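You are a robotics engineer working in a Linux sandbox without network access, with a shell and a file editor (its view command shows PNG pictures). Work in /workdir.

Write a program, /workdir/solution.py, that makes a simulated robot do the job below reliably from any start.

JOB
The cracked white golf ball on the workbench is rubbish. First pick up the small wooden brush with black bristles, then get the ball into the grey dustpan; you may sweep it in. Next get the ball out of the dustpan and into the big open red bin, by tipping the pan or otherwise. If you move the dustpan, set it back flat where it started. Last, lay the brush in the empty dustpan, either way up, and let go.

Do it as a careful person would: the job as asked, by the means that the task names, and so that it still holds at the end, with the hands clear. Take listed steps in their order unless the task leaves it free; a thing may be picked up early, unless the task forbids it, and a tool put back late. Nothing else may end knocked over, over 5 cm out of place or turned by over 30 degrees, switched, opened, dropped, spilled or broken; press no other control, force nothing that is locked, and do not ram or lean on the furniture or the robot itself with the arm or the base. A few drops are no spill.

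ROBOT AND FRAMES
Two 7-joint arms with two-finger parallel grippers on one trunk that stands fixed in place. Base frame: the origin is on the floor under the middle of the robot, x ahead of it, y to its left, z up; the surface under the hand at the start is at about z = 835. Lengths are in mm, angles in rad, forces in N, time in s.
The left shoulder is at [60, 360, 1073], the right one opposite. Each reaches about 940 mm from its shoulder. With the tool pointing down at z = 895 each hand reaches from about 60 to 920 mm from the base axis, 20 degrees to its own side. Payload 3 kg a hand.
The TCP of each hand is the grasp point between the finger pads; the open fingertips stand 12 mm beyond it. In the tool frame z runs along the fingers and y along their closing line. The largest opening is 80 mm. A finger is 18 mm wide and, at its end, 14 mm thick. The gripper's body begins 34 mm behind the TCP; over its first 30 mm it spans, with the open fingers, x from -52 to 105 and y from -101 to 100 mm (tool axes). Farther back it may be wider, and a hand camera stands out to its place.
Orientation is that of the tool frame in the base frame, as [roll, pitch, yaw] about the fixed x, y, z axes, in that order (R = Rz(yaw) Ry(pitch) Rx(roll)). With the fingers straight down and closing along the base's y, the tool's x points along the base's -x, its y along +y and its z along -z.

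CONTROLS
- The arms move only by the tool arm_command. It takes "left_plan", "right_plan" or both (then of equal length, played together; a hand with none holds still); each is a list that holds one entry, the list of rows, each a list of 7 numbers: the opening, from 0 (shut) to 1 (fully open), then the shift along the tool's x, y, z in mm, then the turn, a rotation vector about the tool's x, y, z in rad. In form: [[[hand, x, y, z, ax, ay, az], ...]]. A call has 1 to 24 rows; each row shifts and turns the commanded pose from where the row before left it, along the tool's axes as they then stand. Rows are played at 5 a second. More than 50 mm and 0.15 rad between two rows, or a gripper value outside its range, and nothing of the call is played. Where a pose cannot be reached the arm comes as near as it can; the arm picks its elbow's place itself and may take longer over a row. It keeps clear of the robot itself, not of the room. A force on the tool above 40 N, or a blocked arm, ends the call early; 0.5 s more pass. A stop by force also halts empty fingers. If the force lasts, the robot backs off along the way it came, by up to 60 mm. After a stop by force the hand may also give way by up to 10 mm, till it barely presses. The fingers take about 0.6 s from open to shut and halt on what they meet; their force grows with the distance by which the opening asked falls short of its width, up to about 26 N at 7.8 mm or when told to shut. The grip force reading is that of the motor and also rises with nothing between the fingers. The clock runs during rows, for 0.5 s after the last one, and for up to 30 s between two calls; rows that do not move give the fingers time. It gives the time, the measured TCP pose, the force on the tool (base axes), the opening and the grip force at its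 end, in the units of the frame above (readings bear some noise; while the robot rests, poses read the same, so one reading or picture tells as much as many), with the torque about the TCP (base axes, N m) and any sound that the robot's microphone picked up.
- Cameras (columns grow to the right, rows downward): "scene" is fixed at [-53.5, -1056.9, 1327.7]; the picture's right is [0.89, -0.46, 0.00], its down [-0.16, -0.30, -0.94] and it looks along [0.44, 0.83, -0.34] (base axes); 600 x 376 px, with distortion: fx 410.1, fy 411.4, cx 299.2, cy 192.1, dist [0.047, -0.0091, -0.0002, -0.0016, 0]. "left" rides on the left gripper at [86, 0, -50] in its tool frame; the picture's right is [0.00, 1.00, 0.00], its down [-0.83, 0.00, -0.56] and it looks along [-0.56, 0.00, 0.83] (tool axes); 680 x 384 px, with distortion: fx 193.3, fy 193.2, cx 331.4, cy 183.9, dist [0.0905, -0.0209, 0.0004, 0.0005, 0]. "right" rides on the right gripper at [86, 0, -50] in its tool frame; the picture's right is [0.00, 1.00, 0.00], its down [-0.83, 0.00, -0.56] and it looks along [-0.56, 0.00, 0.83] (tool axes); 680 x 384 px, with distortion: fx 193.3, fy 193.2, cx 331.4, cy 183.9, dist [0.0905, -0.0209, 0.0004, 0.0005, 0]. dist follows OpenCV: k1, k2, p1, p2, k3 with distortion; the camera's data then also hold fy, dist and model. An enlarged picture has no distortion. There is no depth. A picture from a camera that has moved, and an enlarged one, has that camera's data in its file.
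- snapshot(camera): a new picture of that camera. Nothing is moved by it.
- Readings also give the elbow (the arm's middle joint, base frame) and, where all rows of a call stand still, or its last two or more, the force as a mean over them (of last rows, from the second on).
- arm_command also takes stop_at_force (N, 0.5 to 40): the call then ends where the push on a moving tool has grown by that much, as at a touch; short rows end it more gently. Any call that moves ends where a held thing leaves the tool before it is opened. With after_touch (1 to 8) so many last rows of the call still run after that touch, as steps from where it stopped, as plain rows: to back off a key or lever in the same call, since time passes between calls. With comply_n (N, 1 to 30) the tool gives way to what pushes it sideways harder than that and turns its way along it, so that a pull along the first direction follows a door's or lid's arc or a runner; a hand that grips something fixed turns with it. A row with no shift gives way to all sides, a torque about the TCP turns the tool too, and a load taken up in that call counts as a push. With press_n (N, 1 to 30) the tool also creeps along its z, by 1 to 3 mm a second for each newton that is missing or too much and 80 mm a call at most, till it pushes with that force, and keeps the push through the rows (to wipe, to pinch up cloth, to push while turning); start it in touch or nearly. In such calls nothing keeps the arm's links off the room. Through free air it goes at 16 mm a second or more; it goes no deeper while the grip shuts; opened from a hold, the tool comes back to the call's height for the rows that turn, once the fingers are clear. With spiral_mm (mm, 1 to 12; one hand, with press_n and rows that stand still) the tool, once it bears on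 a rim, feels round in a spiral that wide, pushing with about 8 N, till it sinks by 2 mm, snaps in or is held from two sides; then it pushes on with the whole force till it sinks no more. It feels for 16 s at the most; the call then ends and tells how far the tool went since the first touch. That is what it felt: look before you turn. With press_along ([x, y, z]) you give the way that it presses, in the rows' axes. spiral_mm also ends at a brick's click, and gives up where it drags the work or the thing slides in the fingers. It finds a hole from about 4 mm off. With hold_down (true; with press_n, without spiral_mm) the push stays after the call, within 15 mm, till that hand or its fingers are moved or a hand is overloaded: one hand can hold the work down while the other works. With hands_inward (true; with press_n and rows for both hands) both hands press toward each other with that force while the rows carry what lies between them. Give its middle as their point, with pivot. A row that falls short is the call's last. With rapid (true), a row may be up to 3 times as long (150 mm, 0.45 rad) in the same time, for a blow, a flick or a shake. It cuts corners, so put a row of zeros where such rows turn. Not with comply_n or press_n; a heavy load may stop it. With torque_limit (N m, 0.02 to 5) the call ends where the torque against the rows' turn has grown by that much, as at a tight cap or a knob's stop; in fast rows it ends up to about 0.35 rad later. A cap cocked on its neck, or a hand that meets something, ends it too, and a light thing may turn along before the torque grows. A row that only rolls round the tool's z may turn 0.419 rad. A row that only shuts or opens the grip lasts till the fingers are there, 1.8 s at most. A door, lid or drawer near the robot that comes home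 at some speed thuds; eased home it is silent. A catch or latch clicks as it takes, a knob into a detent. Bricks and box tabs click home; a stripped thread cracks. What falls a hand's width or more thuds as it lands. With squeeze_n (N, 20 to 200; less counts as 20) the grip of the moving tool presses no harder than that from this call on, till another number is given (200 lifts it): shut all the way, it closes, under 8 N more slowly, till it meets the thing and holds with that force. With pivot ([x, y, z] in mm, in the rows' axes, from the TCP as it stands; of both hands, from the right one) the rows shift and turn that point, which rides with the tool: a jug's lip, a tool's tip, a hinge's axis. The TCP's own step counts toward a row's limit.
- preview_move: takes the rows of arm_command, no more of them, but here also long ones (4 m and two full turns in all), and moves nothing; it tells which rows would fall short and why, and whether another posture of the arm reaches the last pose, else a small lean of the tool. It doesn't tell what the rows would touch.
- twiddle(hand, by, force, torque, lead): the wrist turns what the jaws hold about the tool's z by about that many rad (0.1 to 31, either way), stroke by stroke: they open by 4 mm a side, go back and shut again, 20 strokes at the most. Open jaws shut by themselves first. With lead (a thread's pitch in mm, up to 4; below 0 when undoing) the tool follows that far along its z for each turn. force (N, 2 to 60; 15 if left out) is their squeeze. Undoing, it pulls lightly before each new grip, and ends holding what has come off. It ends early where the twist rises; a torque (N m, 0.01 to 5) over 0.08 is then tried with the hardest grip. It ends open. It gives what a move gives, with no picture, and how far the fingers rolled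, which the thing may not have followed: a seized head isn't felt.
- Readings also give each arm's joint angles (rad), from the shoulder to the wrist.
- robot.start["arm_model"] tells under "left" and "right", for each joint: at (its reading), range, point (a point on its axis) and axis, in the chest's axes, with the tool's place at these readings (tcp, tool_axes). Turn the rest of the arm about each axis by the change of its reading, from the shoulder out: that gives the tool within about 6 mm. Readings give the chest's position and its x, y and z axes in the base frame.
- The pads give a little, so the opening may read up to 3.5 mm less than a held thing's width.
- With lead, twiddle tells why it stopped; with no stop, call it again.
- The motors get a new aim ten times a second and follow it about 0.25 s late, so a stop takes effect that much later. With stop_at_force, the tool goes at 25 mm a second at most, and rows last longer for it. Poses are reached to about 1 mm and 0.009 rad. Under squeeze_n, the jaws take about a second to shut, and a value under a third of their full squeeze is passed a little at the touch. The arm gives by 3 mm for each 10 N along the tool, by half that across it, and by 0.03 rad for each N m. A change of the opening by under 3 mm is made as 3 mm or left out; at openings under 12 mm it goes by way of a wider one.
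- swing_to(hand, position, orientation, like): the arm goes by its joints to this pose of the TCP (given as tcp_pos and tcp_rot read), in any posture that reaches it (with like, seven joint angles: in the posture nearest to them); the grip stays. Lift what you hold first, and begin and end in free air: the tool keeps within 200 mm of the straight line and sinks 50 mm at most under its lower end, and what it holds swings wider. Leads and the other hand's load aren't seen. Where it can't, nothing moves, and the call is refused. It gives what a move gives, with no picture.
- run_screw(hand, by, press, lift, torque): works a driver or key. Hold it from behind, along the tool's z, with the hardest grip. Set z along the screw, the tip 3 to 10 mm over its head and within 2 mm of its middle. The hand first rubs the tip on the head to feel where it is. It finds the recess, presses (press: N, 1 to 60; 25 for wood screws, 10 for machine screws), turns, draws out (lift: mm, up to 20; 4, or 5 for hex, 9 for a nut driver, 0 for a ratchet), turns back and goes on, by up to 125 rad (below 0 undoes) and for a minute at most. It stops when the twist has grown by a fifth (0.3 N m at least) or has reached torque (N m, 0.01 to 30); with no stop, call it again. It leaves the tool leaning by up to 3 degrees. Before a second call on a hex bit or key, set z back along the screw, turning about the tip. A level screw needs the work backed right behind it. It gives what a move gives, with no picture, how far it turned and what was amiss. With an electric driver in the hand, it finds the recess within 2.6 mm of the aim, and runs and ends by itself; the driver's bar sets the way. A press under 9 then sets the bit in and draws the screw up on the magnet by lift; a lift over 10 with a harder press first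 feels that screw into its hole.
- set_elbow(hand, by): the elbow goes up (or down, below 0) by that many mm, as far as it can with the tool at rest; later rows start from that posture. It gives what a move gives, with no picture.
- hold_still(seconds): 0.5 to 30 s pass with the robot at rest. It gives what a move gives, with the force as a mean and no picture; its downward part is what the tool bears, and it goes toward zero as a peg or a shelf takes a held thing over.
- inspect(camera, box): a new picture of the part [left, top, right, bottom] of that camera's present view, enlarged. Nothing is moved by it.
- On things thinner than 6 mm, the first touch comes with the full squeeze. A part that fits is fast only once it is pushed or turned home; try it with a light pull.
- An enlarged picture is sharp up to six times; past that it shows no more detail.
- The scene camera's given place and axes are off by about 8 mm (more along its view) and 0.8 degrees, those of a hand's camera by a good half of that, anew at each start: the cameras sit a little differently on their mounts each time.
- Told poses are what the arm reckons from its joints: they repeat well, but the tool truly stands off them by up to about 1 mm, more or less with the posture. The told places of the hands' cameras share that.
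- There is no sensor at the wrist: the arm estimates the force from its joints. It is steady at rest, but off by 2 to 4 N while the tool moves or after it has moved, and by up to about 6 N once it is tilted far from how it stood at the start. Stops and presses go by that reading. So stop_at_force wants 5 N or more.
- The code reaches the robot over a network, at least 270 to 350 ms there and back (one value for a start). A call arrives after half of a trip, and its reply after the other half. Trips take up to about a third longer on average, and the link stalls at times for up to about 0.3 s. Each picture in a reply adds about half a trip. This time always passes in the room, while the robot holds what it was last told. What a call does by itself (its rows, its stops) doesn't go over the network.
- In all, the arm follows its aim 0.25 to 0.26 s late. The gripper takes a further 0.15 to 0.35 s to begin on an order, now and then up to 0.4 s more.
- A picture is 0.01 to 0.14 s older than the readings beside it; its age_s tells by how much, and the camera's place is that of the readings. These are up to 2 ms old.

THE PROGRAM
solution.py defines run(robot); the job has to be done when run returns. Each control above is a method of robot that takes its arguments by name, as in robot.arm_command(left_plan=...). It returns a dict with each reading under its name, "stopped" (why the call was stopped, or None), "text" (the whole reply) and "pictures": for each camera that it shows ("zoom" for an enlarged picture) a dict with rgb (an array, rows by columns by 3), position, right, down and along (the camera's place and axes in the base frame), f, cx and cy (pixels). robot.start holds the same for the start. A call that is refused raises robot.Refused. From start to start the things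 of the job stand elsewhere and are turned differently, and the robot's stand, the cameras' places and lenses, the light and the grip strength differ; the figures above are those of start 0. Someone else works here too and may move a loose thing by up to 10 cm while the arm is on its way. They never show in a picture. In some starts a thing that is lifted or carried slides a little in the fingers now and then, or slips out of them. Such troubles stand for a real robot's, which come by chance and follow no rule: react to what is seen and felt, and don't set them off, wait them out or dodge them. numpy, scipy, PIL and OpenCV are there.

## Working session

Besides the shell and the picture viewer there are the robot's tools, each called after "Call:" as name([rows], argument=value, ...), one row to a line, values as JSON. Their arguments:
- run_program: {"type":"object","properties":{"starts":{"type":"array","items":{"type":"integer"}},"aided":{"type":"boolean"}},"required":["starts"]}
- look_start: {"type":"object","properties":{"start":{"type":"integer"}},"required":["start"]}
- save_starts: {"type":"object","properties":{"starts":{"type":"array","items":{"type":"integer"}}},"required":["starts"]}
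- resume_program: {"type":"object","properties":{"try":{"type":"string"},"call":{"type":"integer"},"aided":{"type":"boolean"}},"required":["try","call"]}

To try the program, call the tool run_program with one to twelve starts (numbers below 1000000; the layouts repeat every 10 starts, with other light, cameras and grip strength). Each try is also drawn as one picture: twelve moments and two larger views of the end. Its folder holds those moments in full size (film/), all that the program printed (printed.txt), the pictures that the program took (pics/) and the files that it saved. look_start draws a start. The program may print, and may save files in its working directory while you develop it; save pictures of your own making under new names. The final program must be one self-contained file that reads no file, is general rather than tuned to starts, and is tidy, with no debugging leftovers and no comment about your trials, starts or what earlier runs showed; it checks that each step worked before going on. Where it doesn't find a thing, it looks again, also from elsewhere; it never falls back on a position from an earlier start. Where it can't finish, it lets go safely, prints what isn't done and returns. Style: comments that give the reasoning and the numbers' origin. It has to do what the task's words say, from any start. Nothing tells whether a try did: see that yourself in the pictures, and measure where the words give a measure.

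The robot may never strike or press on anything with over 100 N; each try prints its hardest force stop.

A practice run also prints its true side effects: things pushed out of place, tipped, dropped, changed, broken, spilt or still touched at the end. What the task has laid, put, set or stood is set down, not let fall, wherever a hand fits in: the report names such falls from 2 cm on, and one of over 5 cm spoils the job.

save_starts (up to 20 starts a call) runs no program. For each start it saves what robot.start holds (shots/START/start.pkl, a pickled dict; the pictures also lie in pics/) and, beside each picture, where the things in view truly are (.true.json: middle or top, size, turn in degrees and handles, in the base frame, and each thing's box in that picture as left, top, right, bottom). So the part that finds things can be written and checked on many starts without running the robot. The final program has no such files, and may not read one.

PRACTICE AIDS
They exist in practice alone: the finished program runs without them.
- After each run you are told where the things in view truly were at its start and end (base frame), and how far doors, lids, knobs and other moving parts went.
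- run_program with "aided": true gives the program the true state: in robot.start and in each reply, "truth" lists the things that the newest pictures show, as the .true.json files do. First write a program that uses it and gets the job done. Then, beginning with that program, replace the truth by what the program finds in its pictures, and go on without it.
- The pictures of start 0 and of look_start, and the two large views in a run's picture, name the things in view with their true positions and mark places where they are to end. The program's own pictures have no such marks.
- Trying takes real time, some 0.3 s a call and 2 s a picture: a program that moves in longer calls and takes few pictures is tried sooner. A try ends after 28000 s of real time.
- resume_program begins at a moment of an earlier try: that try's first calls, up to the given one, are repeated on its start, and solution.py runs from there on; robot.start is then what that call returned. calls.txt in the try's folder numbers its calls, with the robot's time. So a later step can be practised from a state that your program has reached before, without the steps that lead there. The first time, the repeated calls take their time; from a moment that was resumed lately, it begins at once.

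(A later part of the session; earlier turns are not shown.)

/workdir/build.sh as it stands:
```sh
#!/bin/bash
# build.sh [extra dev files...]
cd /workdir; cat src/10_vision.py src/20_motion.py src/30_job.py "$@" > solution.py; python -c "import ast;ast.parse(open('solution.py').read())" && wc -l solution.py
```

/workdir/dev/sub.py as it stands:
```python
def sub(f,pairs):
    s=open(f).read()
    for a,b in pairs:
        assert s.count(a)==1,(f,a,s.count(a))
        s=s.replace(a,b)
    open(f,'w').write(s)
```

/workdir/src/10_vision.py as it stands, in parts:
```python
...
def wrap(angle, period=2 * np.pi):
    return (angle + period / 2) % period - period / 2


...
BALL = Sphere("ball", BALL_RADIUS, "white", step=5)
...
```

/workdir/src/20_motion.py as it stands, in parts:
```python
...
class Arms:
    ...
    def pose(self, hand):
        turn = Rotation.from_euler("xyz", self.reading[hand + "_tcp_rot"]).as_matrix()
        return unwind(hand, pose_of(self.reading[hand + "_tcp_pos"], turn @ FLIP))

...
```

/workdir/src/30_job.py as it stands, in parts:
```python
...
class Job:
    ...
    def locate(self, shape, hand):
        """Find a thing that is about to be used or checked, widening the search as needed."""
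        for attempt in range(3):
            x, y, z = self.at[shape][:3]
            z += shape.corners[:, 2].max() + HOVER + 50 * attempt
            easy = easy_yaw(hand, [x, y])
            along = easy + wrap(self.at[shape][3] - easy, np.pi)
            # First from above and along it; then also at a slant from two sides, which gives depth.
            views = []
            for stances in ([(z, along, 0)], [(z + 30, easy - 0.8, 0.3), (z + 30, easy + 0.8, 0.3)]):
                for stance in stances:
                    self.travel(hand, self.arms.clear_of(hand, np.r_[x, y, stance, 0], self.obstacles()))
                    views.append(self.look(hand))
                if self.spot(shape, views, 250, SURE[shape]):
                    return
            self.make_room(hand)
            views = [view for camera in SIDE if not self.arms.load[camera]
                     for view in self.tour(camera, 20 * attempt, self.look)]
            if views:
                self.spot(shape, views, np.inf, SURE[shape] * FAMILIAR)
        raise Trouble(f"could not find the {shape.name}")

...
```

```bash
cd /workdir && cat runs/009_start15/dev.log | cut -c1-200
```

```text
[   1.9]   cmd left 6  [ 449.3  300.3 1250.2] op 80.0 80.0 F [-1.1 -1.5  0.1] 
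[   3.7]   cmd right 5  [ 449.9 -300.3 1249.8] op 80.0 80.0 F [2.  0.3 1.7] 
[   4.9]   cmd left 2  [ 449.8  299.7 1249.9] op 80.0 80.0 F [-1.9 -0.7 -1.3] 
[   8.6]   cmd left 12  [ 519.2  230.4 1149.6] op 80.0 80.0 F [-1.2  0.5 -0.6] 
[  11.4]   cmd left 8  [ 470.4  119.7 1139.7] op 80.0 80.0 F [-1.4 -0.6  1.6] 
[  15.5]   cmd left 14  [ 480.   400.8 1200.4] op 80.0 80.0 F [-1.1 -1.7 -1. ] 
[  19.1]   cmd left 12  [ 520.   330.  1160.2] op 80.0 80.0 F [-1.7 -2.  -0.6] 
[  22.7]   cmd right 2  [ 450.  -299.8 1250. ] op 80.0 80.0 F [ 0.4 -1.5  1.1] 
[  26.3]   cmd right 12  [ 520.3 -229.8 1150.4] op 80.0 80.0 F [ 0.3 -0.9  1.4] 
[  29.2]   cmd right 8  [ 469.2 -119.9 1139.6] op 80.0 80.0 F [ 1.1 -0.1  1.6] 
[  33.3]   cmd right 14  [ 480.9 -400.4 1200.6] op 80.0 80.0 F [ 1.1 -1.5  0.7] 
[  36.9]   cmd right 12  [ 520.  -329.9 1159.4] op 80.0 80.0 F [ 1.5 -1.4  1.4] 
[  36.9] FIND bin v0-9 [510.3 401.7 835.   -0.2   0.    0. ] q=0.85 err [0.3 0.7 0. ] -0.2 tilt 0.0 7.4s
[  36.9] FIND dustpan v0-9 [ 486.6 -134.   835.   184.5    0.     0. ] q=0.69 err [-1.5  0.7  0. ] 0.5 tilt 0.0 6.9s
[  36.9] FIND brush v0-9 [ 491.  -385.5  854.   149.5    0.     0. ] q=0.87 err [1.  1.5 0. ] -0.5 tilt 0.0 7.0s
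[  36.9] FIND ball v0-9 [425.   76.3 856.4   0.    0.    0. ] q=0.74 err [-1.   0.3  0.4] -0.0 tilt 0.0 1.8s
[  36.9] MOUNT {'left': array([-0.4, -1.3,  6.7]), 'right': array([2.6, 0.9, 2.1])}
[  65.1]   cmd left 6  [ 450.   300.5 1250.3] op 80.0 80.0 F [-2.  -1.2 -0.1] 
[  68.5]   cmd right 13  [ 491.2 -386.  1017.4] op 80.0 80.0 F [ 0.  -0.8  0.8] 
[  68.5] FIND brush v10-10 [ 491.4 -385.3  854.   150.1    0.     0. ] q=0.82 err [1.4 1.7 0. ] 0.1 tilt 0.0 0.4s
[  68.5] CHOOSE brush [ 491.4 -385.3  864.   -29.9    0.     0. ] 80.0 room 26.6
[  71.4]   cmd right 4  [ 491.2 -385.   924.4] op 80.0 80.0 F [ 1.7 -1.7 -0.2] 
[  71.4] FIND brush v11-11 [ 491.5 -385.6  854.   150.1    0.     0. ] q=0.85 err [1.5 1.4 0. ] 0.1 tilt 0.0 0.2s
[  71.4] CHOOSE brush [ 491.5 -385.6  864.   -29.9    0.     0. ] 80.0 room 26.7
[  73.8]   cmd right 2  [ 491.2 -385.   924.3] op 80.0 80.0 F [ 1.6 -1.5 -0.2] 
[  73.8] FIND brush v12-12 [ 491.4 -385.3  854.   149.9    0.     0. ] q=0.85 err [1.4 1.7 0. ] -0.1 tilt 0.0 0.3s
[  77.8]   cmd right 7 10 [ 492.3 -385.8  863.5] op 80.0 80.0 F [ 0.8 -1.5 -0.1] 
[  79.8]   cmd right 1  [ 492.3 -386.   863.8] op 80.0 46.0 F [ 0.9 -1.1 -0.3] 
[  82.0]   cmd right 7  [ 491.9 -385.8  923.5] op 80.0 46.0 F [ 0.4 -1.  -1.2] 
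[  84.0]   cmd right 6  [ 490.4 -470.   909.4] op 80.0 46.0 F [ 0.6 -0.3 -0.9] 
[  85.2]   cmd right 2  [ 489.2 -470.   908.9] op 80.0 46.0 F [ 0.6 -0.9 -1. ] 
[  88.4]   cmd left 12  [ 424.4   76.5 1023.1] op 80.0 46.0 F [-0.9 -0.1  0.7] 
[  88.4] FIND ball v13-13 [426.1  76.7 856.4   0.    0.    0. ] q=0.81 err [0.1 0.7 0.4] -0.0 tilt 0.0 0.1s
[  88.4] CHOOSE ball [426.1  76.7 857.4 -75.    0.    0. ] 80.0 room 48.9
[  93.5]   cmd left 14  [426.2  76.  917.5] op 80.0 46.0 F [-0.7 -0.7 -0.4] 
[  93.5] FIND ball v14-14 [425.7  74.9 856.4   0.    0.    0. ] q=0.82 err [-0.3 -1.1  0.4] -0.0 tilt 0.0 0.1s
[  93.5] CHOOSE ball [425.7  74.9 857.4 -75.    0.    0. ] 80.0 room 47.6
[  96.0]   cmd left 2  [426.4  75.3 917.6] op 80.0 46.0 F [-1.1  0.2 -0.9] 
[  96.0] FIND ball v15-15 [425.8  74.8 856.4   0.    0.    0. ] q=0.83 err [-0.2 -1.2  0.4] -0.0 tilt 0.0 0.1s
[  99.7]   cmd left 7 10 [425.8  75.6 857. ] op 80.0 46.0 F [-0.6  0.3  1.5] 
[ 102.0]   cmd left 1  [425.9  75.6 857.1] op 41.2 46.0 F [-0.5  0.3  1.4] 
[ 104.2]   cmd left 7  [424.3  75.  917.1] op 41.2 46.0 F [-0.7 -0.3 -1.6] 
[ 104.2] CHOOSE ball [ 474.7 -134.9  860.9    4.5    0.     0. ] 80.0 room 22.8
[ 108.0]   cmd left 13  [ 475.  -135.6  933.1] op 41.2 46.0 F [-0.9 -0.6 -1.7] 
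[ 108.0] REFINE dustpan v16-16 [ 486.8 -134.2  835.   184.5    0.     0. ] q=0.96 err [-1.3  0.5  0. ] 0.5 tilt 0.0 0.0s
[ 111.3]   cmd left 6 10 [ 474.8 -135.2  883.5] op 41.2 46.0 F [-0.1  0.2 -0.1] 
[ 115.2]   cmd left 16 6 [ 475.1 -134.9  861. ] op 41.2 46.0 F [-1.6 -0.6 -0.2] stopped in row 15 (left hand): the force on the tool changed by as muc
[ 116.5]   cmd left 1  [ 475.1 -134.9  860.9] op 80.0 46.0 F [-1.6 -0.6 -0.4] 
[ 118.3]   cmd left 5  [ 474.5 -135.5  933.1] op 80.0 46.0 F [-0.9  0.  -0.4] 
[ 124.0]   cmd left 24  [ 474.6 -135.8 1026.1] op 80.0 46.0 F [-0.7 -0.9  0.5] 
[ 125.6]   cmd left 4  [ 474.7 -135.2 1026.2] op 80.0 46.0 F [-1.2 -0.3 -0.2] 
[ 125.6] FIND ball v17-17 [ 473.9 -134.1  859.9    0.     0.     0. ] q=0.66 err [-2.1 -0.1 -0.1] 0.0 tilt 0.0 0.1s
[ 127.3]   cmd right 2  [ 489.4 -470.   908.8] op 80.0 46.0 F [-0.5 -1.2 -0.2] 
[ 128.5]   cmd left 2  [ 474.5 -134.4 1026.3] op 80.0 46.0 F [-0.8 -0.2 -1.2] 
[ 128.5] FIND ball v18-18 [ 473.7 -134.2  859.9    0.     0.     0. ] q=0.70 err [-2.3 -0.2 -0.1] 0.0 tilt 0.0 0.1s
[ 128.5] CHOOSE ball [ 473.7 -134.2  860.9    0.     0.     0. ] 80.0 room 20.2
[ 135.5]   cmd left 24  [ 474.3 -134.  1026.3] op 80.0 46.0 F [-0.7 -0.7 -1.8] 
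[ 137.2]   cmd left 4  [ 473.  -134.3  920.3] op 80.0 46.0 F [-0.8 -0.9 -0.2] 
[ 137.2] FIND ball v19-19 [ 476.4 -133.5  859.9    0.     0.     0. ] q=0.63 err [ 0.4  0.5 -0.1] 0.0 tilt 0.0 0.1s
[ 137.2] CHOOSE ball [ 476.4 -133.5  860.9   -0.     0.     0. ] 80.0 room 20.6
[ 139.6]   cmd left 2  [ 476.4 -133.7  920.9] op 80.0 46.0 F [-1.3 -1.8  0.5] 
[ 139.6] FIND ball v20-20 [ 476.1 -134.   859.9    0.     0.     0. ] q=0.61 err [ 0.1  0.  -0.1] 0.0 tilt 0.0 0.1s
[ 143.3]   cmd left 7 10 [ 476.7 -133.3  861.1] op 80.0 46.0 F [-1.4 -0.4  0.8] 
[ 145.4]   cmd left 1  [ 476.  -133.3  861.4] op 41.1 46.0 F [-1.1  0.1  0.6] 
[ 147.5]   cmd left 6  [ 476.6 -132.9  920.8] op 41.1 46.0 F [-0.5 -1.2 -1. ] 
[ 147.5] CHOOSE ball [536.8 407.6 862.9  -0.2   0.    0. ] 80.0 room 8.2
[ 153.6]   cmd left 24  [ 527.7  310.9 1003.2] op 41.1 46.0 F [-0.6 -0.9  0.7] 
[ 155.9]   cmd left 8  [ 537.1  408.3 1043.3] op 41.1 46.0 F [ 0.3 -0.6 -0.2] 
[ 155.9] REFINE bin v21-21 [512.2 401.4 835.    1.2   0.    0. ] q=0.67 err [2.2 0.4 0. ] 1.2 tilt 0.0 0.0s
[ 163.6]   cmd left 16 10 [537.4 408.1 884.9] op 41.1 46.0 F [ 0.  -0.3 -1.1] 
[ 166.9]   cmd left 16 6 [537.8 407.9 866.1] op 41.1 46.0 F [-1.9 -0.2 -0.3] stopped in row 13 (left hand): the force on the tool changed by as muc
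[ 168.3]   cmd left 1  [537.9 407.9 866.1] op 80.0 46.0 F [-1.7 -0.3 -0.1] 
[ 171.5]   cmd left 12  [ 537.2  407.9 1043.6] op 80.0 46.0 F [-1.  -0.5 -1. ] 
[ 172.8]   cmd left 2  [ 536.2  407.7 1028.3] op 80.0 46.0 F [-1.2 -0.9  0.1] 
[ 172.8] FIND ball v22-22 [537.3 409.3 861.9   0.    0.    0. ] q=0.59 err [ 1.3  1.3 -0.1] 0.0 tilt 2.0 0.1s
[ 176.4]   cmd left 10  [ 450.3  300.1 1249.9] op 80.0 46.0 F [-0.5 -1.3 -0.5] 
[ 176.4] CHOOSE brush [ 474.7 -134.9  867.5   94.5    0.     0. ] 80.0 room 8.3
[ 178.5]   cmd right 23  [ 485.3 -371.1  908.8] op 80.0 36.0 F [-0.6 -1.2 -0.9] stopped in row 6 (right hand): the held thing left the tool; the comma
[ 178.5] PRINT Trouble: the brush slipped out of the right hand
[ 179.8]   cmd left 2  [ 450.4  300.2 1249.8] op 80.0 0.0 F [-0.9 -0.6 -1.3] 
[ 181.3]   cmd right 4  [ 484.6 -371.  1018.4] op 80.0 79.6 F [ 0.7 -1.1 -0.2] 
[ 181.3] FIND brush v23-23 [ 488.8 -418.6  854.   -12.5    0.     0. ] q=0.79 err [1.8 2.4 0. ] 0.5 tilt 0.0 0.5s
[ 181.3] CHOOSE brush [ 488.8 -418.6  864.   -12.5    0.     0. ] 80.0 room 58.1
[ 184.7]   cmd right 6  [ 489.8 -419.2  923.9] op 80.0 79.6 F [-1.8 -0.8  2.1] 
[ 184.7] FIND brush v24-24 [ 488.4 -418.9  854.   -12.4    0.     0. ] q=0.82 err [1.4 2.1 0. ] 0.6 tilt 0.0 0.2s
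[ 184.7] CHOOSE brush [ 488.4 -418.9  864.   -12.4    0.     0. ] 80.0 room 58.5
[ 186.9]   cmd right 2  [ 488.6 -418.5  923.9] op 80.0 79.6 F [-1.8 -0.4  1. ] 
[ 186.9] FIND brush v25-25 [ 488.6 -419.1  854.   -12.5    0.     0. ] q=0.83 err [1.6 1.9 0. ] 0.5 tilt 0.0 0.2s
[ 190.8]   cmd right 6 10 [ 487.7 -418.9  863.3] op 80.0 79.6 F [ 0.6 -1.2  0.5] 
[ 193.0]   cmd right 1  [ 487.4 -418.9  863.6] op 80.0 46.0 F [ 0.3 -0.9  0. ] 
[ 195.3]   cmd right 7  [ 489.1 -419.4  923.9] op 80.0 34.8 F [-1.6 -0.5 -0.8] stopped in row 7 (right hand): the held thing left the tool; the comma
[ 195.3] PRINT Trouble: the brush slipped out of the right hand
[ 196.6]   cmd left 2  [ 450.1  300.2 1249.9] op 80.0 0.0 F [-1.9 -1.2 -2. ] 
[ 198.2]   cmd right 4  [ 488.4 -419.1 1017.8] op 80.0 79.8 F [-0.6 -0.1  1.3] 
[ 198.2] FIND brush v26-26 [ 489.2 -417.6  854.   166.8    0.     0. ] q=0.78 err [1.2 2.4 0. ] -0.2 tilt 0.0 0.5s
[ 198.2] CHOOSE brush [ 489.2 -417.6  864.   -13.2    0.     0. ] 80.0 room 56.6
[ 201.2]   cmd right 4  [ 489.6 -417.7  923.5] op 80.0 79.8 F [-1.7 -0.2  0.1] 
[ 201.2] FIND brush v27-27 [ 489.1 -417.7  854.   -13.     0.     0. ] q=0.82 err [1.1 2.3 0. ] -0.0 tilt 0.0 0.2s
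[ 201.2] CHOOSE brush [ 489.1 -417.7  864.   -13.     0.     0. ] 80.0 room 56.9
[ 203.5]   cmd right 2  [ 489.4 -417.5  924.4] op 80.0 79.8 F [-1.2  0.2 -0.1] 
[ 203.5] FIND brush v28-28 [ 489.2 -417.8  854.   166.9    0.     0. ] q=0.82 err [1.2 2.2 0. ] -0.1 tilt 0.0 0.2s
[ 207.3]   cmd right 7 10 [ 488.9 -417.8  864.2] op 80.0 79.8 F [-1.2  0.2 -0.1] 
[ 209.6]   cmd right 1  [ 488.9 -417.8  864.2] op 80.0 46.0 F [-1.7  0.  -0.1] 
[ 211.6]   cmd right 6  [ 488.8 -417.8  923.9] op 80.0 46.0 F [ 0.6  0.1 -0.4] 
[ 211.6] CHOOSE brush [ 474.7 -134.9  867.5   94.5    0.     0. ] 80.0 room 8.3
[ 216.4]   cmd right 18  [ 474.3 -134.5  940. ] op 80.0 46.0 F [ 0.7 -2.2 -0.8] 
[ 216.4] REFINE dustpan v29-29 [ 485.9 -134.   835.   184.3    0.     0. ] q=0.42 err [-2.2  0.6  0. ] 0.3 tilt 0.0 0.0s
[ 219.8]   cmd right 6 10 [ 474.7 -135.3  889.4] op 80.0 46.0 F [-0.6 -1.2 -0.1] 
[ 223.3]   cmd right 15 6 [ 475.2 -134.6  868.2] op 80.0 46.0 F [-0.3  0.1  1. ] stopped in row 13 (right hand): the force on the tool changed by as mu
[ 224.7]   cmd right 1  [ 475.3 -135.8  868.2] op 80.0 80.0 F [0.  0.4 1. ] 
[ 226.5]   cmd right 5  [ 473.4 -133.5  940.1] op 80.0 80.0 F [ 0.4  0.  -0.3] 
[ 228.1]   cmd right 4  [ 474.6 -135.  1021.3] op 80.0 80.0 F [-1.2 -0.7  0. ] 
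[ 228.1] FIND brush v30-30 [ 476.  -134.3  857.5   94.3    0.     0. ] q=0.86 err [ 1.   1.7 -0.5] -0.7 tilt 0.0 0.6s
[ 230.2]   cmd left 1  [ 450.1  300.  1250. ] op 80.0 80.0 F [-0.8 -1.2 -0.1] 
[ 235.2]   cmd right 21  [ 451.9 -300.1 1250.8] op 80.0 80.0 F [ 0.7 -0.5  0.6] 
[ 235.2] PRINT The job is done.
```

View /workdir/runs/009_start15/film.png

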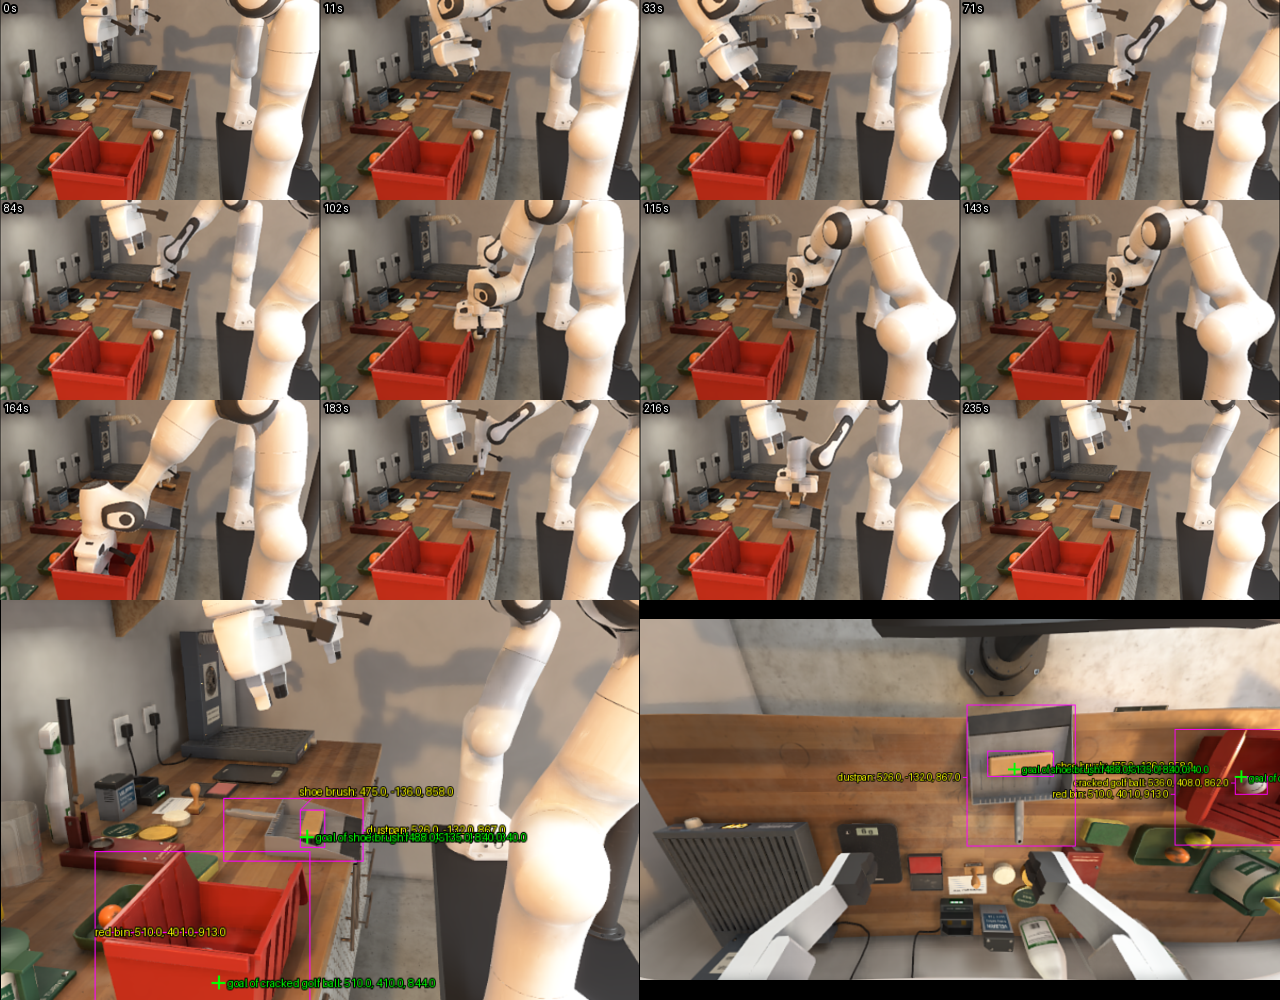

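```bash
cd /workdir && python - <<'E'
import sys; sys.path.insert(0,'dev')
from sub import sub
sub('src/30_job.py',[("""            along = easy + wrap(self.at[shape][3] - easy, np.pi)
""","""            along = easy + wrap(self.at[shape][3] - easy, np.pi)
            if shape is BALL:
                along = np.clip(self.arms.pose(hand)[3], easy - 2, easy + 2)
""")])
E
./build.sh dev/tail.py
grep -h -A4 "REFINE bin" runs/008*/dev.log runs/009*/dev.log | grep "stopped" | cut -c1-110; echo; grep -h "CHOOSE ball" runs/008*/dev.log runs/009*/dev.log | grep " 862.9" | cut -c1-110; grep -l slipped runs/*/printed.txt
```

```text
1069 solution.py
[ 160.1]   cmd left 15 6 [438.6 357.8 862.6] op 41.2 46.1 F [0.6 0.5 1. ] stopped in row 14 (left hand): the f
[ 160.4]   cmd left 15 6 [437.1 356.5 863. ] op 41.3 45.9 F [0.  1.2 0.4] stopped in row 14 (left hand): the f
[ 155.1]   cmd left 16 6 [422.6 379.  862.7] op 41.3 46.1 F [ 0.2 -1.6  0.7] stopped in row 14 (left hand): th
[ 156.5]   cmd left 16 6 [423.5 379.9 861.8] op 41.8 46.0 F [ 0.6 -0.6 -1.6] stopped in row 15 (left hand): th
[ 158.9]   cmd left 16 6 [525.3 439.4 862.7] op 41.4 46.0 F [-0.8 -0.8  1.7] stopped in row 15 (left hand): th
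[ 163.0]   cmd left 15 6 [377.6 433.9 862.5] op 41.0 46.0 F [-0.3  0.6  2.4] stopped in row 14 (left hand): th
[ 177.2]   cmd left 15 6 [538.6 407.1 862.6] op 41.2 46.0 F [-2.1 -0.5 -0.5] stopped in row 14 (left hand): th
[ 160.5]   cmd left 16 6 [453.6 386.9 865.4] op 41.0 46.0 F [ 0.6 -0.6 -0.1] stopped in row 13 (left hand): th
[ 159.3]   cmd left 15 6 [488.7 455.9 865.8] op 41.3 46.1 F [-1.1  1.9 -0.5] stopped in row 12 (left hand): th
[ 157.1]   cmd left 15 6 [488.  505.7 865.7] op 41.2 45.9 F [ 1.2  1.  -1.8] stopped in row 13 (left hand): th
[ 172.0]   cmd left 15 6 [523.9 427.  865.8] op 41.4 46.0 F [ 0.9  0.1 -0.7] stopped in row 12 (left hand): th
[ 169.0]   cmd left 16 6 [527.  437.2 863. ] op 41.4 46.1 F [1.3 0.  1.7] stopped in row 15 (left hand): the f
[ 166.9]   cmd left 16 6 [537.8 407.9 866.1] op 41.1 46.0 F [-1.9 -0.2 -0.3] stopped in row 13 (left hand): th
[ 158.8]   cmd left 16 6 [488.7 508.1 862.5] op 41.2 46.0 F [ 1.3 -0.4 -0.4] stopped in row 15 (left hand): th
[ 158.7]   cmd left 16 6 [488.4 506.5 863.2] op 41.2 45.9 F [-0.4  0.4  0. ] stopped in row 14 (left hand): th

[ 139.1] CHOOSE ball [438.2 357.5 862.9  -0.    0.    0. ] 80.0 room 8.2
[ 139.4] CHOOSE ball [437.  356.3 862.9  -0.1   0.    0. ] 80.0 room 8.2
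[ 134.5] CHOOSE ball [422.6 379.  862.9   0.    0.    0. ] 80.0 room 8.2
[ 135.5] CHOOSE ball [423.  380.  862.9   0.    0.    0. ] 80.0 room 8.2
[ 137.8] CHOOSE ball [524.8 438.7 862.9   4.2   0.    0. ] 80.0 room 8.2
[ 141.5] CHOOSE ball [377.7 434.2 862.9   5.    0.    0. ] 80.0 room 8.2
[ 157.1] CHOOSE ball [537.6 407.1 862.9  -0.2   0.    0. ] 80.0 room 8.2
[ 138.9] CHOOSE ball [452.9 387.6 862.9  -4.1   0.    0. ] 80.0 room 8.2
[ 138.6] CHOOSE ball [488.5 456.4 862.9  -0.1   0.    0. ] 80.0 room 8.2
[ 136.2] CHOOSE ball [487.3 506.  862.9  13.3   0.    0. ] 80.0 room 8.2
[ 152.1] CHOOSE ball [523.7 427.7 862.9 -10.8   0.    0. ] 80.0 room 8.2
[ 147.3] CHOOSE ball [526.2 437.5 862.9   4.    0.    0. ] 80.0 room 8.2
[ 147.5] CHOOSE ball [536.8 407.6 862.9  -0.2   0.    0. ] 80.0 room 8.2
[ 137.3] CHOOSE ball [488.5 508.7 862.9  13.3   0.    0. ] 80.0 room 8.2
[ 137.4] CHOOSE ball [487.6 506.1 862.9  13.2   0.    0. ] 80.0 room 8.2
runs/008_start6/printed.txt
runs/009_start15/printed.txt
runs/009_start18/printed.txt
runs/009_start8/printed.txt
```

Call:
run_program(starts=[20,21,22,23,24,25,26,27,28,29], aided=true)

```text
start 20: the program ran to its end; ended at 311 s after 171 calls; force stops 1, the hardest at 40 N; side effects: none; picture: runs/010_start20/film.png
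truly, at the start (base frame, mm): shoe brush middle [365.0, -611.0, 854.0], turned -61.0 degrees; cracked golf ball middle [558.0, 28.0, 856.0], turned -101.0 degrees; dustpan top [500.0, -180.0, 840.0], turned 0.0 degrees; red bin middle [405.0, 377.0, 913.0], turned 2.0 degrees; tester lever middle [894.0, 80.0, 1089.0], turned to -0.0 degrees (shut 0.0, open 88.0); sponge middle [625.0, 120.0, 851.0]
truly, at the end (base frame, mm): shoe brush middle [512.0, -148.0, 858.0], turned 89.0 degrees; cracked golf ball middle [435.0, 386.0, 862.0], turned -144.0 degrees; dustpan top [501.0, -174.0, 840.0], turned 0.0 degrees; red bin middle [405.0, 377.0, 913.0], turned 2.0 degrees; dustpan middle [463.0, -174.0, 867.0], turned 0.0 degrees; used golf ball middle [643.0, 354.0, 860.0], turned -90.0 degrees
truly, parts that move: tester lever turns from 0 (shut) to 88 (open) degrees: -0 at the start, -0 to -0 on the way, -0 at the end; ball washer lid turns from 0 (shut) to 105 (open) degrees: -0 at the start, -0 to -0 on the way, -0 at the end; ball washer crank turns from 0 (shut) to 360 (open) degrees: -0 at the start, -0 to -0 on the way, -0 at the end; bench scale tare button slides from 0 (shut) to 2 (open) mm: -0 at the start, -0 to -0 on the way, -0 at the end; dryer dial turns from 0 (shut) to 180 (open) degrees: 0 at the start, 0 to 0 on the way, 0 at the end
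Trouble: the brush slipped out of the right hand
Trouble: the brush slipped out of the right hand
Trouble: the brush slipped out of the right hand
Trouble: the fingers missed the brush
Trouble: the brush slipped out of the right hand
The job is done.

start 21: the program ran to its end; ended at 211 s after 91 calls; force stops 0; side effects: none; picture: runs/010_start21/film.png
truly, at the start (base frame, mm): shoe brush middle [336.0, -625.0, 854.0], turned -33.0 degrees; cracked golf ball middle [349.0, 47.0, 856.0], turned -67.0 degrees; dustpan top [450.0, -230.0, 840.0], turned 0.0 degrees; red bin middle [410.0, 351.0, 913.0], turned 0.0 degrees; tester lever middle [844.0, 30.0, 1089.0], turned to -0.0 degrees (shut 0.0, open 88.0); sponge middle [575.0, 70.0, 851.0]; dustpan middle [412.0, -230.0, 867.0], turned 0.0 degrees
truly, at the end (base frame, mm): shoe brush middle [462.0, -228.0, 858.0], turned 90.0 degrees; cracked golf ball middle [437.0, 355.0, 862.0], turned 8.0 degrees; dustpan top [450.0, -230.0, 840.0], turned 0.0 degrees; red bin middle [410.0, 351.0, 913.0], turned 0.0 degrees; dustpan middle [412.0, -230.0, 867.0], turned 0.0 degrees; used golf ball middle [593.0, 304.0, 860.0], turned -90.0 degrees; used golf ball middle [640.0, 270.0, 860.0], turned -20.0 degrees; used-ball tray middle [615.0, 250.0, 849.0], turned -90.0 degrees; ball washer lid middle [705.0, 470.0, 923.0], turned to -0.0 degrees (shut 0.0, open 105.0)
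truly, parts that move: tester lever turns from 0 (shut) to 88 (open) degrees: -0 at the start, -0 to -0 on the way, -0 at the end; ball washer lid turns from 0 (shut) to 105 (open) degrees: -0 at the start, -0 to -0 on the way, -0 at the end; ball washer crank turns from 0 (shut) to 360 (open) degrees: -0 at the start, -0 to -0 on the way, -0 at the end; top left drawer slides from 0 (shut) to 400 (open) mm: 0 at the start, 0 to 0 on the way, 0 at the end; bench scale tare button slides from 0 (shut) to 2 (open) mm: -0 at the start, -0 to -0 on the way, -0 at the end; top right drawer slides from 0 (shut) to 400 (open) mm: 0 at the start, 0 to 0 on the way, 0 at the end; dryer dial turns from 0 (shut) to 180 (open) degrees: 0 at the start, 0 to 0 on the way, 0 at the end; second right drawer slides from 0 (shut) to 400 (open) mm: 0 at the start, 0 to 0 on the way, 0 at the end
The job is done.

start 22: the program ran to its end; ended at 230 s after 106 calls; force stops 0; side effects: none; picture: runs/010_start22/film.png
truly, at the start (base frame, mm): shoe brush middle [481.0, -533.0, 854.0], turned -76.0 degrees; cracked golf ball middle [525.0, 70.0, 856.0], turned -47.0 degrees; dustpan top [500.0, -180.0, 840.0], turned 0.0 degrees; red bin middle [396.0, 373.0, 913.0], turned 0.0 degrees; dustpan middle [462.0, -180.0, 867.0], turned 0.0 degrees; sponge middle [625.0, 120.0, 851.0]
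truly, at the end (base frame, mm): shoe brush middle [511.0, -183.0, 858.0], turned -90.0 degrees; cracked golf ball middle [425.0, 379.0, 862.0], turned -63.0 degrees; dustpan top [500.0, -180.0, 840.0], turned 0.0 degrees; red bin middle [396.0, 373.0, 913.0], turned 0.0 degrees; dustpan middle [462.0, -180.0, 867.0], turned 0.0 degrees; used golf ball middle [643.0, 354.0, 860.0], turned -90.0 degrees
truly, parts that move: tester lever turns from 0 (shut) to 88 (open) degrees: -0 at the start, -0 to -0 on the way, -0 at the end; ball washer lid turns from 0 (shut) to 105 (open) degrees: -0 at the start, -0 to -0 on the way, -0 at the end; ball washer crank turns from 0 (shut) to 360 (open) degrees: -0 at the start, -0 to -0 on the way, -0 at the end; bench scale tare button slides from 0 (shut) to 2 (open) mm: -0 at the start, -0 to -0 on the way, -0 at the end
Trouble: the brush slipped out of the right hand
The job is done.

start 23: the program ran to its end; ended at 230 s after 108 calls; force stops 0; side effects: none; picture: runs/010_start23/film.png
truly, at the start (base frame, mm): shoe brush middle [449.0, -582.0, 854.0], turned 34.0 degrees; cracked golf ball middle [608.0, 10.0, 856.0], turned 163.0 degrees; dustpan top [550.0, -180.0, 840.0], turned 0.0 degrees; red bin middle [498.0, 430.0, 913.0], turned 4.0 degrees; dustpan middle [512.0, -180.0, 867.0], turned 0.0 degrees
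truly, at the end (base frame, mm): shoe brush middle [562.0, -182.0, 858.0], turned 90.0 degrees; cracked golf ball middle [523.0, 438.0, 862.0], turned 138.0 degrees; dustpan top [550.0, -180.0, 840.0], turned 0.0 degrees; red bin middle [498.0, 430.0, 913.0], turned 4.0 degrees; dustpan middle [512.0, -180.0, 867.0], turned 0.0 degrees
truly, parts that move: ball washer lid turns from 0 (shut) to 105 (open) degrees: -0 at the start, -0 to -0 on the way, -0 at the end; ball washer crank turns from 0 (shut) to 360 (open) degrees: -0 at the start, -0 to -0 on the way, -0 at the end; bench scale tare button slides from 0 (shut) to 2 (open) mm: -0 at the start, -0 to -0 on the way, -0 at the end; tester lever turns from 0 (shut) to 88 (open) degrees: -0 at the start, -0 to -0 on the way, -0 at the end
Trouble: the brush slipped out of the right hand
The job is done.

start 24: the program ran to its end; ended at 205 s after 90 calls; force stops 0; side effects: none; picture: runs/010_start24/film.png
truly, at the start (base frame, mm): shoe brush middle [385.0, -400.0, 854.0], turned 167.0 degrees; cracked golf ball middle [388.0, 7.0, 856.0], turned 109.0 degrees; dustpan top [450.0, -180.0, 840.0], turned 0.0 degrees; red bin middle [352.0, 425.0, 913.0], turned 5.0 degrees; tester lever middle [844.0, 80.0, 1089.0], turned to -0.0 degrees (shut 0.0, open 88.0); torch middle [930.0, -120.0, 1441.0], turned -75.0 degrees; ball sleeve middle [935.0, 200.0, 1440.0], turned 0.0 degrees; ball sleeve middle [935.0, 145.0, 1440.0], turned 0.0 degrees; ball sleeve middle [935.0, 90.0, 1440.0], turned 0.0 degrees
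truly, at the end (base frame, mm): shoe brush middle [460.0, -180.0, 858.0], turned -90.0 degrees; cracked golf ball middle [377.0, 433.0, 862.0], turned -170.0 degrees; dustpan top [450.0, -180.0, 840.0], turned 0.0 degrees; red bin middle [352.0, 425.0, 913.0], turned 5.0 degrees; used golf ball middle [593.0, 354.0, 860.0], turned -90.0 degrees; dustpan middle [412.0, -180.0, 867.0], turned 0.0 degrees; used golf ball middle [640.0, 320.0, 860.0], turned -20.0 degrees; used-ball tray middle [615.0, 300.0, 849.0], turned -90.0 degrees
truly, parts that move: tester lever turns from 0 (shut) to 88 (open) degrees: -0 at the start, -0 to -0 on the way, -0 at the end; ball washer lid turns from 0 (shut) to 105 (open) degrees: -0 at the start, -0 to -0 on the way, -0 at the end; ball washer crank turns from 0 (shut) to 360 (open) degrees: -0 at the start, -0 to -0 on the way, -0 at the end; bench scale tare button slides from 0 (shut) to 2 (open) mm: -0 at the start, -0 to -0 on the way, -0 at the end; right bench door turns from 0 (shut) to 100 (open) degrees: 0 at the start, 0 to 0 on the way, 0 at the end; left bench door turns from 0 (shut) to 100 (open) degrees: 0 at the start, 0 to 0 on the way, 0 at the end; top left drawer slides from 0 (shut) to 400 (open) mm: 0 at the start, 0 to 0 on the way, 0 at the end; second left drawer slides from 0 (shut) to 400 (open) mm: 0 at the start, 0 to 0 on the way, 0 at the end
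The job is done.

start 25: the program ran to its end; ended at 200 s after 90 calls; force stops 0; side effects: none; picture: runs/010_start25/film.png
truly, at the start (base frame, mm): shoe brush middle [490.0, -387.0, 854.0], turned 150.0 degrees; cracked golf ball middle [426.0, 76.0, 856.0], turned -106.0 degrees; dustpan top [488.0, -135.0, 840.0], turned -176.0 degrees; red bin middle [510.0, 401.0, 913.0], turned 0.0 degrees
truly, at the end (base frame, mm): shoe brush middle [475.0, -136.0, 858.0], turned -85.0 degrees; cracked golf ball middle [537.0, 407.0, 862.0], turned -26.0 degrees; dustpan top [488.0, -135.0, 840.0], turned -176.0 degrees; red bin middle [510.0, 401.0, 913.0], turned 0.0 degrees; dustpan middle [526.0, -132.0, 867.0], turned -176.0 degrees
truly, parts that move: ball washer lid turns from 0 (shut) to 105 (open) degrees: -0 at the start, -0 to -0 on the way, -0 at the end; ball washer crank turns from 0 (shut) to 360 (open) degrees: -0 at the start, -0 to -0 on the way, -0 at the end; bench scale tare button slides from 0 (shut) to 2 (open) mm: -0 at the start, -0 to -0 on the way, -0 at the end; right bench door turns from 0 (shut) to 100 (open) degrees: 0 at the start, 0 to 0 on the way, 0 at the end; top right drawer slides from 0 (shut) to 400 (open) mm: 0 at the start, 0 to 0 on the way, 0 at the end; top left drawer slides from 0 (shut) to 400 (open) mm: 0 at the start, 0 to 0 on the way, 0 at the end; left bench door turns from 0 (shut) to 100 (open) degrees: 0 at the start, 0 to 0 on the way, 0 at the end; second left drawer slides from 0 (shut) to 400 (open) mm: 0 at the start, 0 to 0 on the way, 0 at the end
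The job is done.

start 26: the program ran to its end; ended at 271 s after 142 calls; force stops 0; side effects: none; picture: runs/010_start26/film.png
truly, at the start (base frame, mm): shoe brush middle [459.0, -519.0, 854.0], turned -53.0 degrees; cracked golf ball middle [480.0, 117.0, 856.0], turned -127.0 degrees; dustpan top [524.0, -171.0, 840.0], turned -36.0 degrees; red bin middle [425.0, 384.0, 913.0], turned -4.0 degrees; tester lever middle [894.0, 80.0, 1089.0], turned to -0.0 degrees (shut 0.0, open 88.0); sponge middle [625.0, 120.0, 851.0]; used golf ball middle [690.0, 320.0, 860.0], turned -20.0 degrees; ball sleeve middle [985.0, 145.0, 1440.0], turned 0.0 degrees; used golf ball middle [643.0, 354.0, 860.0], turned -90.0 degrees; used-ball tray middle [665.0, 300.0, 849.0], turned -90.0 degrees; ball sleeve middle [985.0, 90.0, 1440.0], turned 0.0 degrees; dustpan middle [493.0, -149.0, 867.0], turned -36.0 degrees
truly, at the end (base frame, mm): shoe brush middle [533.0, -180.0, 858.0], turned 54.0 degrees; cracked golf ball middle [452.0, 390.0, 862.0], turned -137.0 degrees; dustpan top [524.0, -171.0, 840.0], turned -36.0 degrees; red bin middle [425.0, 384.0, 913.0], turned -4.0 degrees; dustpan middle [493.0, -149.0, 867.0], turned -36.0 degrees; used golf ball middle [643.0, 354.0, 860.0], turned -90.0 degrees
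truly, parts that move: tester lever turns from 0 (shut) to 88 (open) degrees: -0 at the start, -0 to -0 on the way, -0 at the end; ball washer lid turns from 0 (shut) to 105 (open) degrees: -0 at the start, -0 to -0 on the way, -0 at the end; ball washer crank turns from 0 (shut) to 360 (open) degrees: -0 at the start, -0 to -0 on the way, -0 at the end; bench scale tare button slides from 0 (shut) to 2 (open) mm: -0 at the start, -0 to -0 on the way, -0 at the end; top right drawer slides from 0 (shut) to 400 (open) mm: 0 at the start, 0 to 0 on the way, 0 at the end; second right drawer slides from 0 (shut) to 400 (open) mm: 0 at the start, 0 to 0 on the way, 0 at the end; right bench door turns from 0 (shut) to 100 (open) degrees: 0 at the start, 0 to 0 on the way, 0 at the end
Trouble: the brush slipped out of the right hand
Trouble: the brush slipped out of the right hand
Trouble: the brush slipped out of the right hand
Trouble: the brush slipped out of the right hand
The job is done.

start 27: the program ran to its end; ended at 201 s after 91 calls; force stops 0; side effects: none; picture: runs/010_start27/film.png
truly, at the start (base frame, mm): shoe brush middle [474.0, -348.0, 854.0], turned 120.0 degrees; cracked golf ball middle [460.0, 160.0, 856.0], turned -150.0 degrees; dustpan top [500.0, -130.0, 840.0], turned 0.0 degrees; red bin middle [460.0, 451.0, 913.0], turned 0.0 degrees; sponge middle [625.0, 170.0, 851.0]; used golf ball middle [643.0, 404.0, 860.0], turned -90.0 degrees; tester lever middle [894.0, 130.0, 1089.0], turned to -0.0 degrees (shut 0.0, open 88.0); used-ball tray middle [665.0, 350.0, 849.0], turned -90.0 degrees; used golf ball middle [690.0, 370.0, 860.0], turned -20.0 degrees
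truly, at the end (base frame, mm): shoe brush middle [511.0, -132.0, 858.0], turned 90.0 degrees; cracked golf ball middle [485.0, 457.0, 862.0], turned -75.0 degrees; dustpan top [500.0, -130.0, 840.0], turned 0.0 degrees; red bin middle [460.0, 451.0, 913.0], turned 0.0 degrees; dustpan middle [462.0, -130.0, 867.0], turned 0.0 degrees; used golf ball middle [643.0, 404.0, 860.0], turned -90.0 degrees
truly, parts that move: tester lever turns from 0 (shut) to 88 (open) degrees: -0 at the start, -0 to -0 on the way, -0 at the end; ball washer lid turns from 0 (shut) to 105 (open) degrees: -0 at the start, -0 to -0 on the way, -0 at the end; ball washer crank turns from 0 (shut) to 360 (open) degrees: -0 at the start, -0 to -0 on the way, -0 at the end; bench scale tare button slides from 0 (shut) to 2 (open) mm: -0 at the start, -0 to -0 on the way, -0 at the end; right bench door turns from 0 (shut) to 100 (open) degrees: 0 at the start, 0 to 0 on the way, 0 at the end; top right drawer slides from 0 (shut) to 400 (open) mm: 0 at the start, 0 to 0 on the way, 0 at the end; top left drawer slides from 0 (shut) to 400 (open) mm: 0 at the start, 0 to 0 on the way, 0 at the end; second left drawer slides from 0 (shut) to 400 (open) mm: 0 at the start, 0 to 0 on the way, 0 at the end
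The job is done.

start 28: the program ran to its end; ended at 257 s after 132 calls; force stops 0; side effects: none; picture: runs/010_start28/film.png
truly, at the start (base frame, mm): shoe brush middle [472.0, -576.0, 854.0], turned 158.0 degrees; cracked golf ball middle [515.0, 34.0, 856.0], turned 109.0 degrees; dustpan top [550.0, -130.0, 840.0], turned 0.0 degrees; red bin middle [463.0, 496.0, 913.0], turned 13.0 degrees; tester lever middle [944.0, 130.0, 1089.0], turned to -0.0 degrees (shut 0.0, open 88.0); sponge middle [675.0, 170.0, 851.0]; dustpan middle [512.0, -130.0, 867.0], turned 0.0 degrees; used golf ball middle [740.0, 370.0, 860.0], turned -20.0 degrees; used golf ball middle [693.0, 404.0, 860.0], turned -90.0 degrees; used-ball tray middle [715.0, 350.0, 849.0], turned -90.0 degrees
truly, at the end (base frame, mm): shoe brush middle [562.0, -130.0, 858.0], turned -90.0 degrees; cracked golf ball middle [486.0, 509.0, 862.0], turned -163.0 degrees; dustpan top [550.0, -130.0, 840.0], turned 0.0 degrees; red bin middle [463.0, 496.0, 913.0], turned 13.0 degrees
truly, parts that move: tester lever turns from 0 (shut) to 88 (open) degrees: -0 at the start, -0 to -0 on the way, -0 at the end; ball washer lid turns from 0 (shut) to 105 (open) degrees: -0 at the start, -0 to -0 on the way, -0 at the end; bench scale tare button slides from 0 (shut) to 2 (open) mm: -0 at the start, -0 to -0 on the way, -0 at the end; top right drawer slides from 0 (shut) to 400 (open) mm: 0 at the start, 0 to 0 on the way, 0 at the end; dryer dial turns from 0 (shut) to 180 (open) degrees: 0 at the start, 0 to 0 on the way, 0 at the end; second right drawer slides from 0 (shut) to 400 (open) mm: 0 at the start, 0 to 0 on the way, 0 at the end; top left drawer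 slides from 0 (shut) to 400 (open) mm: 0 at the start, 0 to 0 on the way, 0 at the end; ball washer crank turns from 0 (shut) to 360 (open) degrees: -0 at the start, -0 to -0 on the way, -0 at the end
Trouble: the brush slipped out of the right hand
Trouble: the brush slipped out of the right hand
Trouble: the brush slipped out of the right hand
The job is done.

start 29: the program ran to its end; ended at 428 s after 178 calls; force stops 0; side effects: none; picture: runs/010_start29/film.png
truly, at the start (base frame, mm): shoe brush middle [443.0, -586.0, 854.0], turned 22.0 degrees; cracked golf ball middle [384.0, 106.0, 856.0], turned 72.0 degrees; dustpan top [497.0, -120.0, 840.0], turned 81.0 degrees; red bin middle [496.0, 426.0, 913.0], turned -11.0 degrees; tester lever middle [944.0, 130.0, 1089.0], turned to -0.0 degrees (shut 0.0, open 88.0); sponge middle [675.0, 170.0, 851.0]; dustpan middle [491.0, -157.0, 867.0], turned 81.0 degrees
truly, at the end (base frame, mm): shoe brush middle [502.0, -105.0, 862.0], turned -8.0 degrees; cracked golf ball middle [523.0, 427.0, 862.0], turned 128.0 degrees; dustpan top [497.0, -120.0, 840.0], turned 81.0 degrees; red bin middle [496.0, 426.0, 913.0], turned -11.0 degrees; dustpan middle [491.0, -157.0, 867.0], turned 81.0 degrees
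truly, parts that move: tester lever turns from 0 (shut) to 88 (open) degrees: -0 at the start, -0 to -0 on the way, -0 at the end; ball washer lid turns from 0 (shut) to 105 (open) degrees: -0 at the start, -0 to -0 on the way, -0 at the end; bench scale tare button slides from 0 (shut) to 2 (open) mm: -0 at the start, -0 to -0 on the way, -0 at the end; top right drawer slides from 0 (shut) to 400 (open) mm: 0 at the start, 0 to 0 on the way, 0 at the end; dryer dial turns from 0 (shut) to 180 (open) degrees: 0 at the start, 0 to 0 on the way, 0 at the end; second right drawer slides from 0 (shut) to 400 (open) mm: 0 at the start, 0 to 0 on the way, 0 at the end; left bench door turns from 0 (shut) to 100 (open) degrees: 0 at the start, 0 to 0 on the way, 0 at the end; top left drawer slides from 0 (shut) to 400 (open) mm: 0 at the start, 0 to 0 on the way, 0 at the end
Trouble: the brush slipped out of the right hand
Trouble: the brush slipped out of the right hand
Trouble: the brush slipped out of the right hand
Trouble: the brush slipped out of the right hand
The job is done.
```

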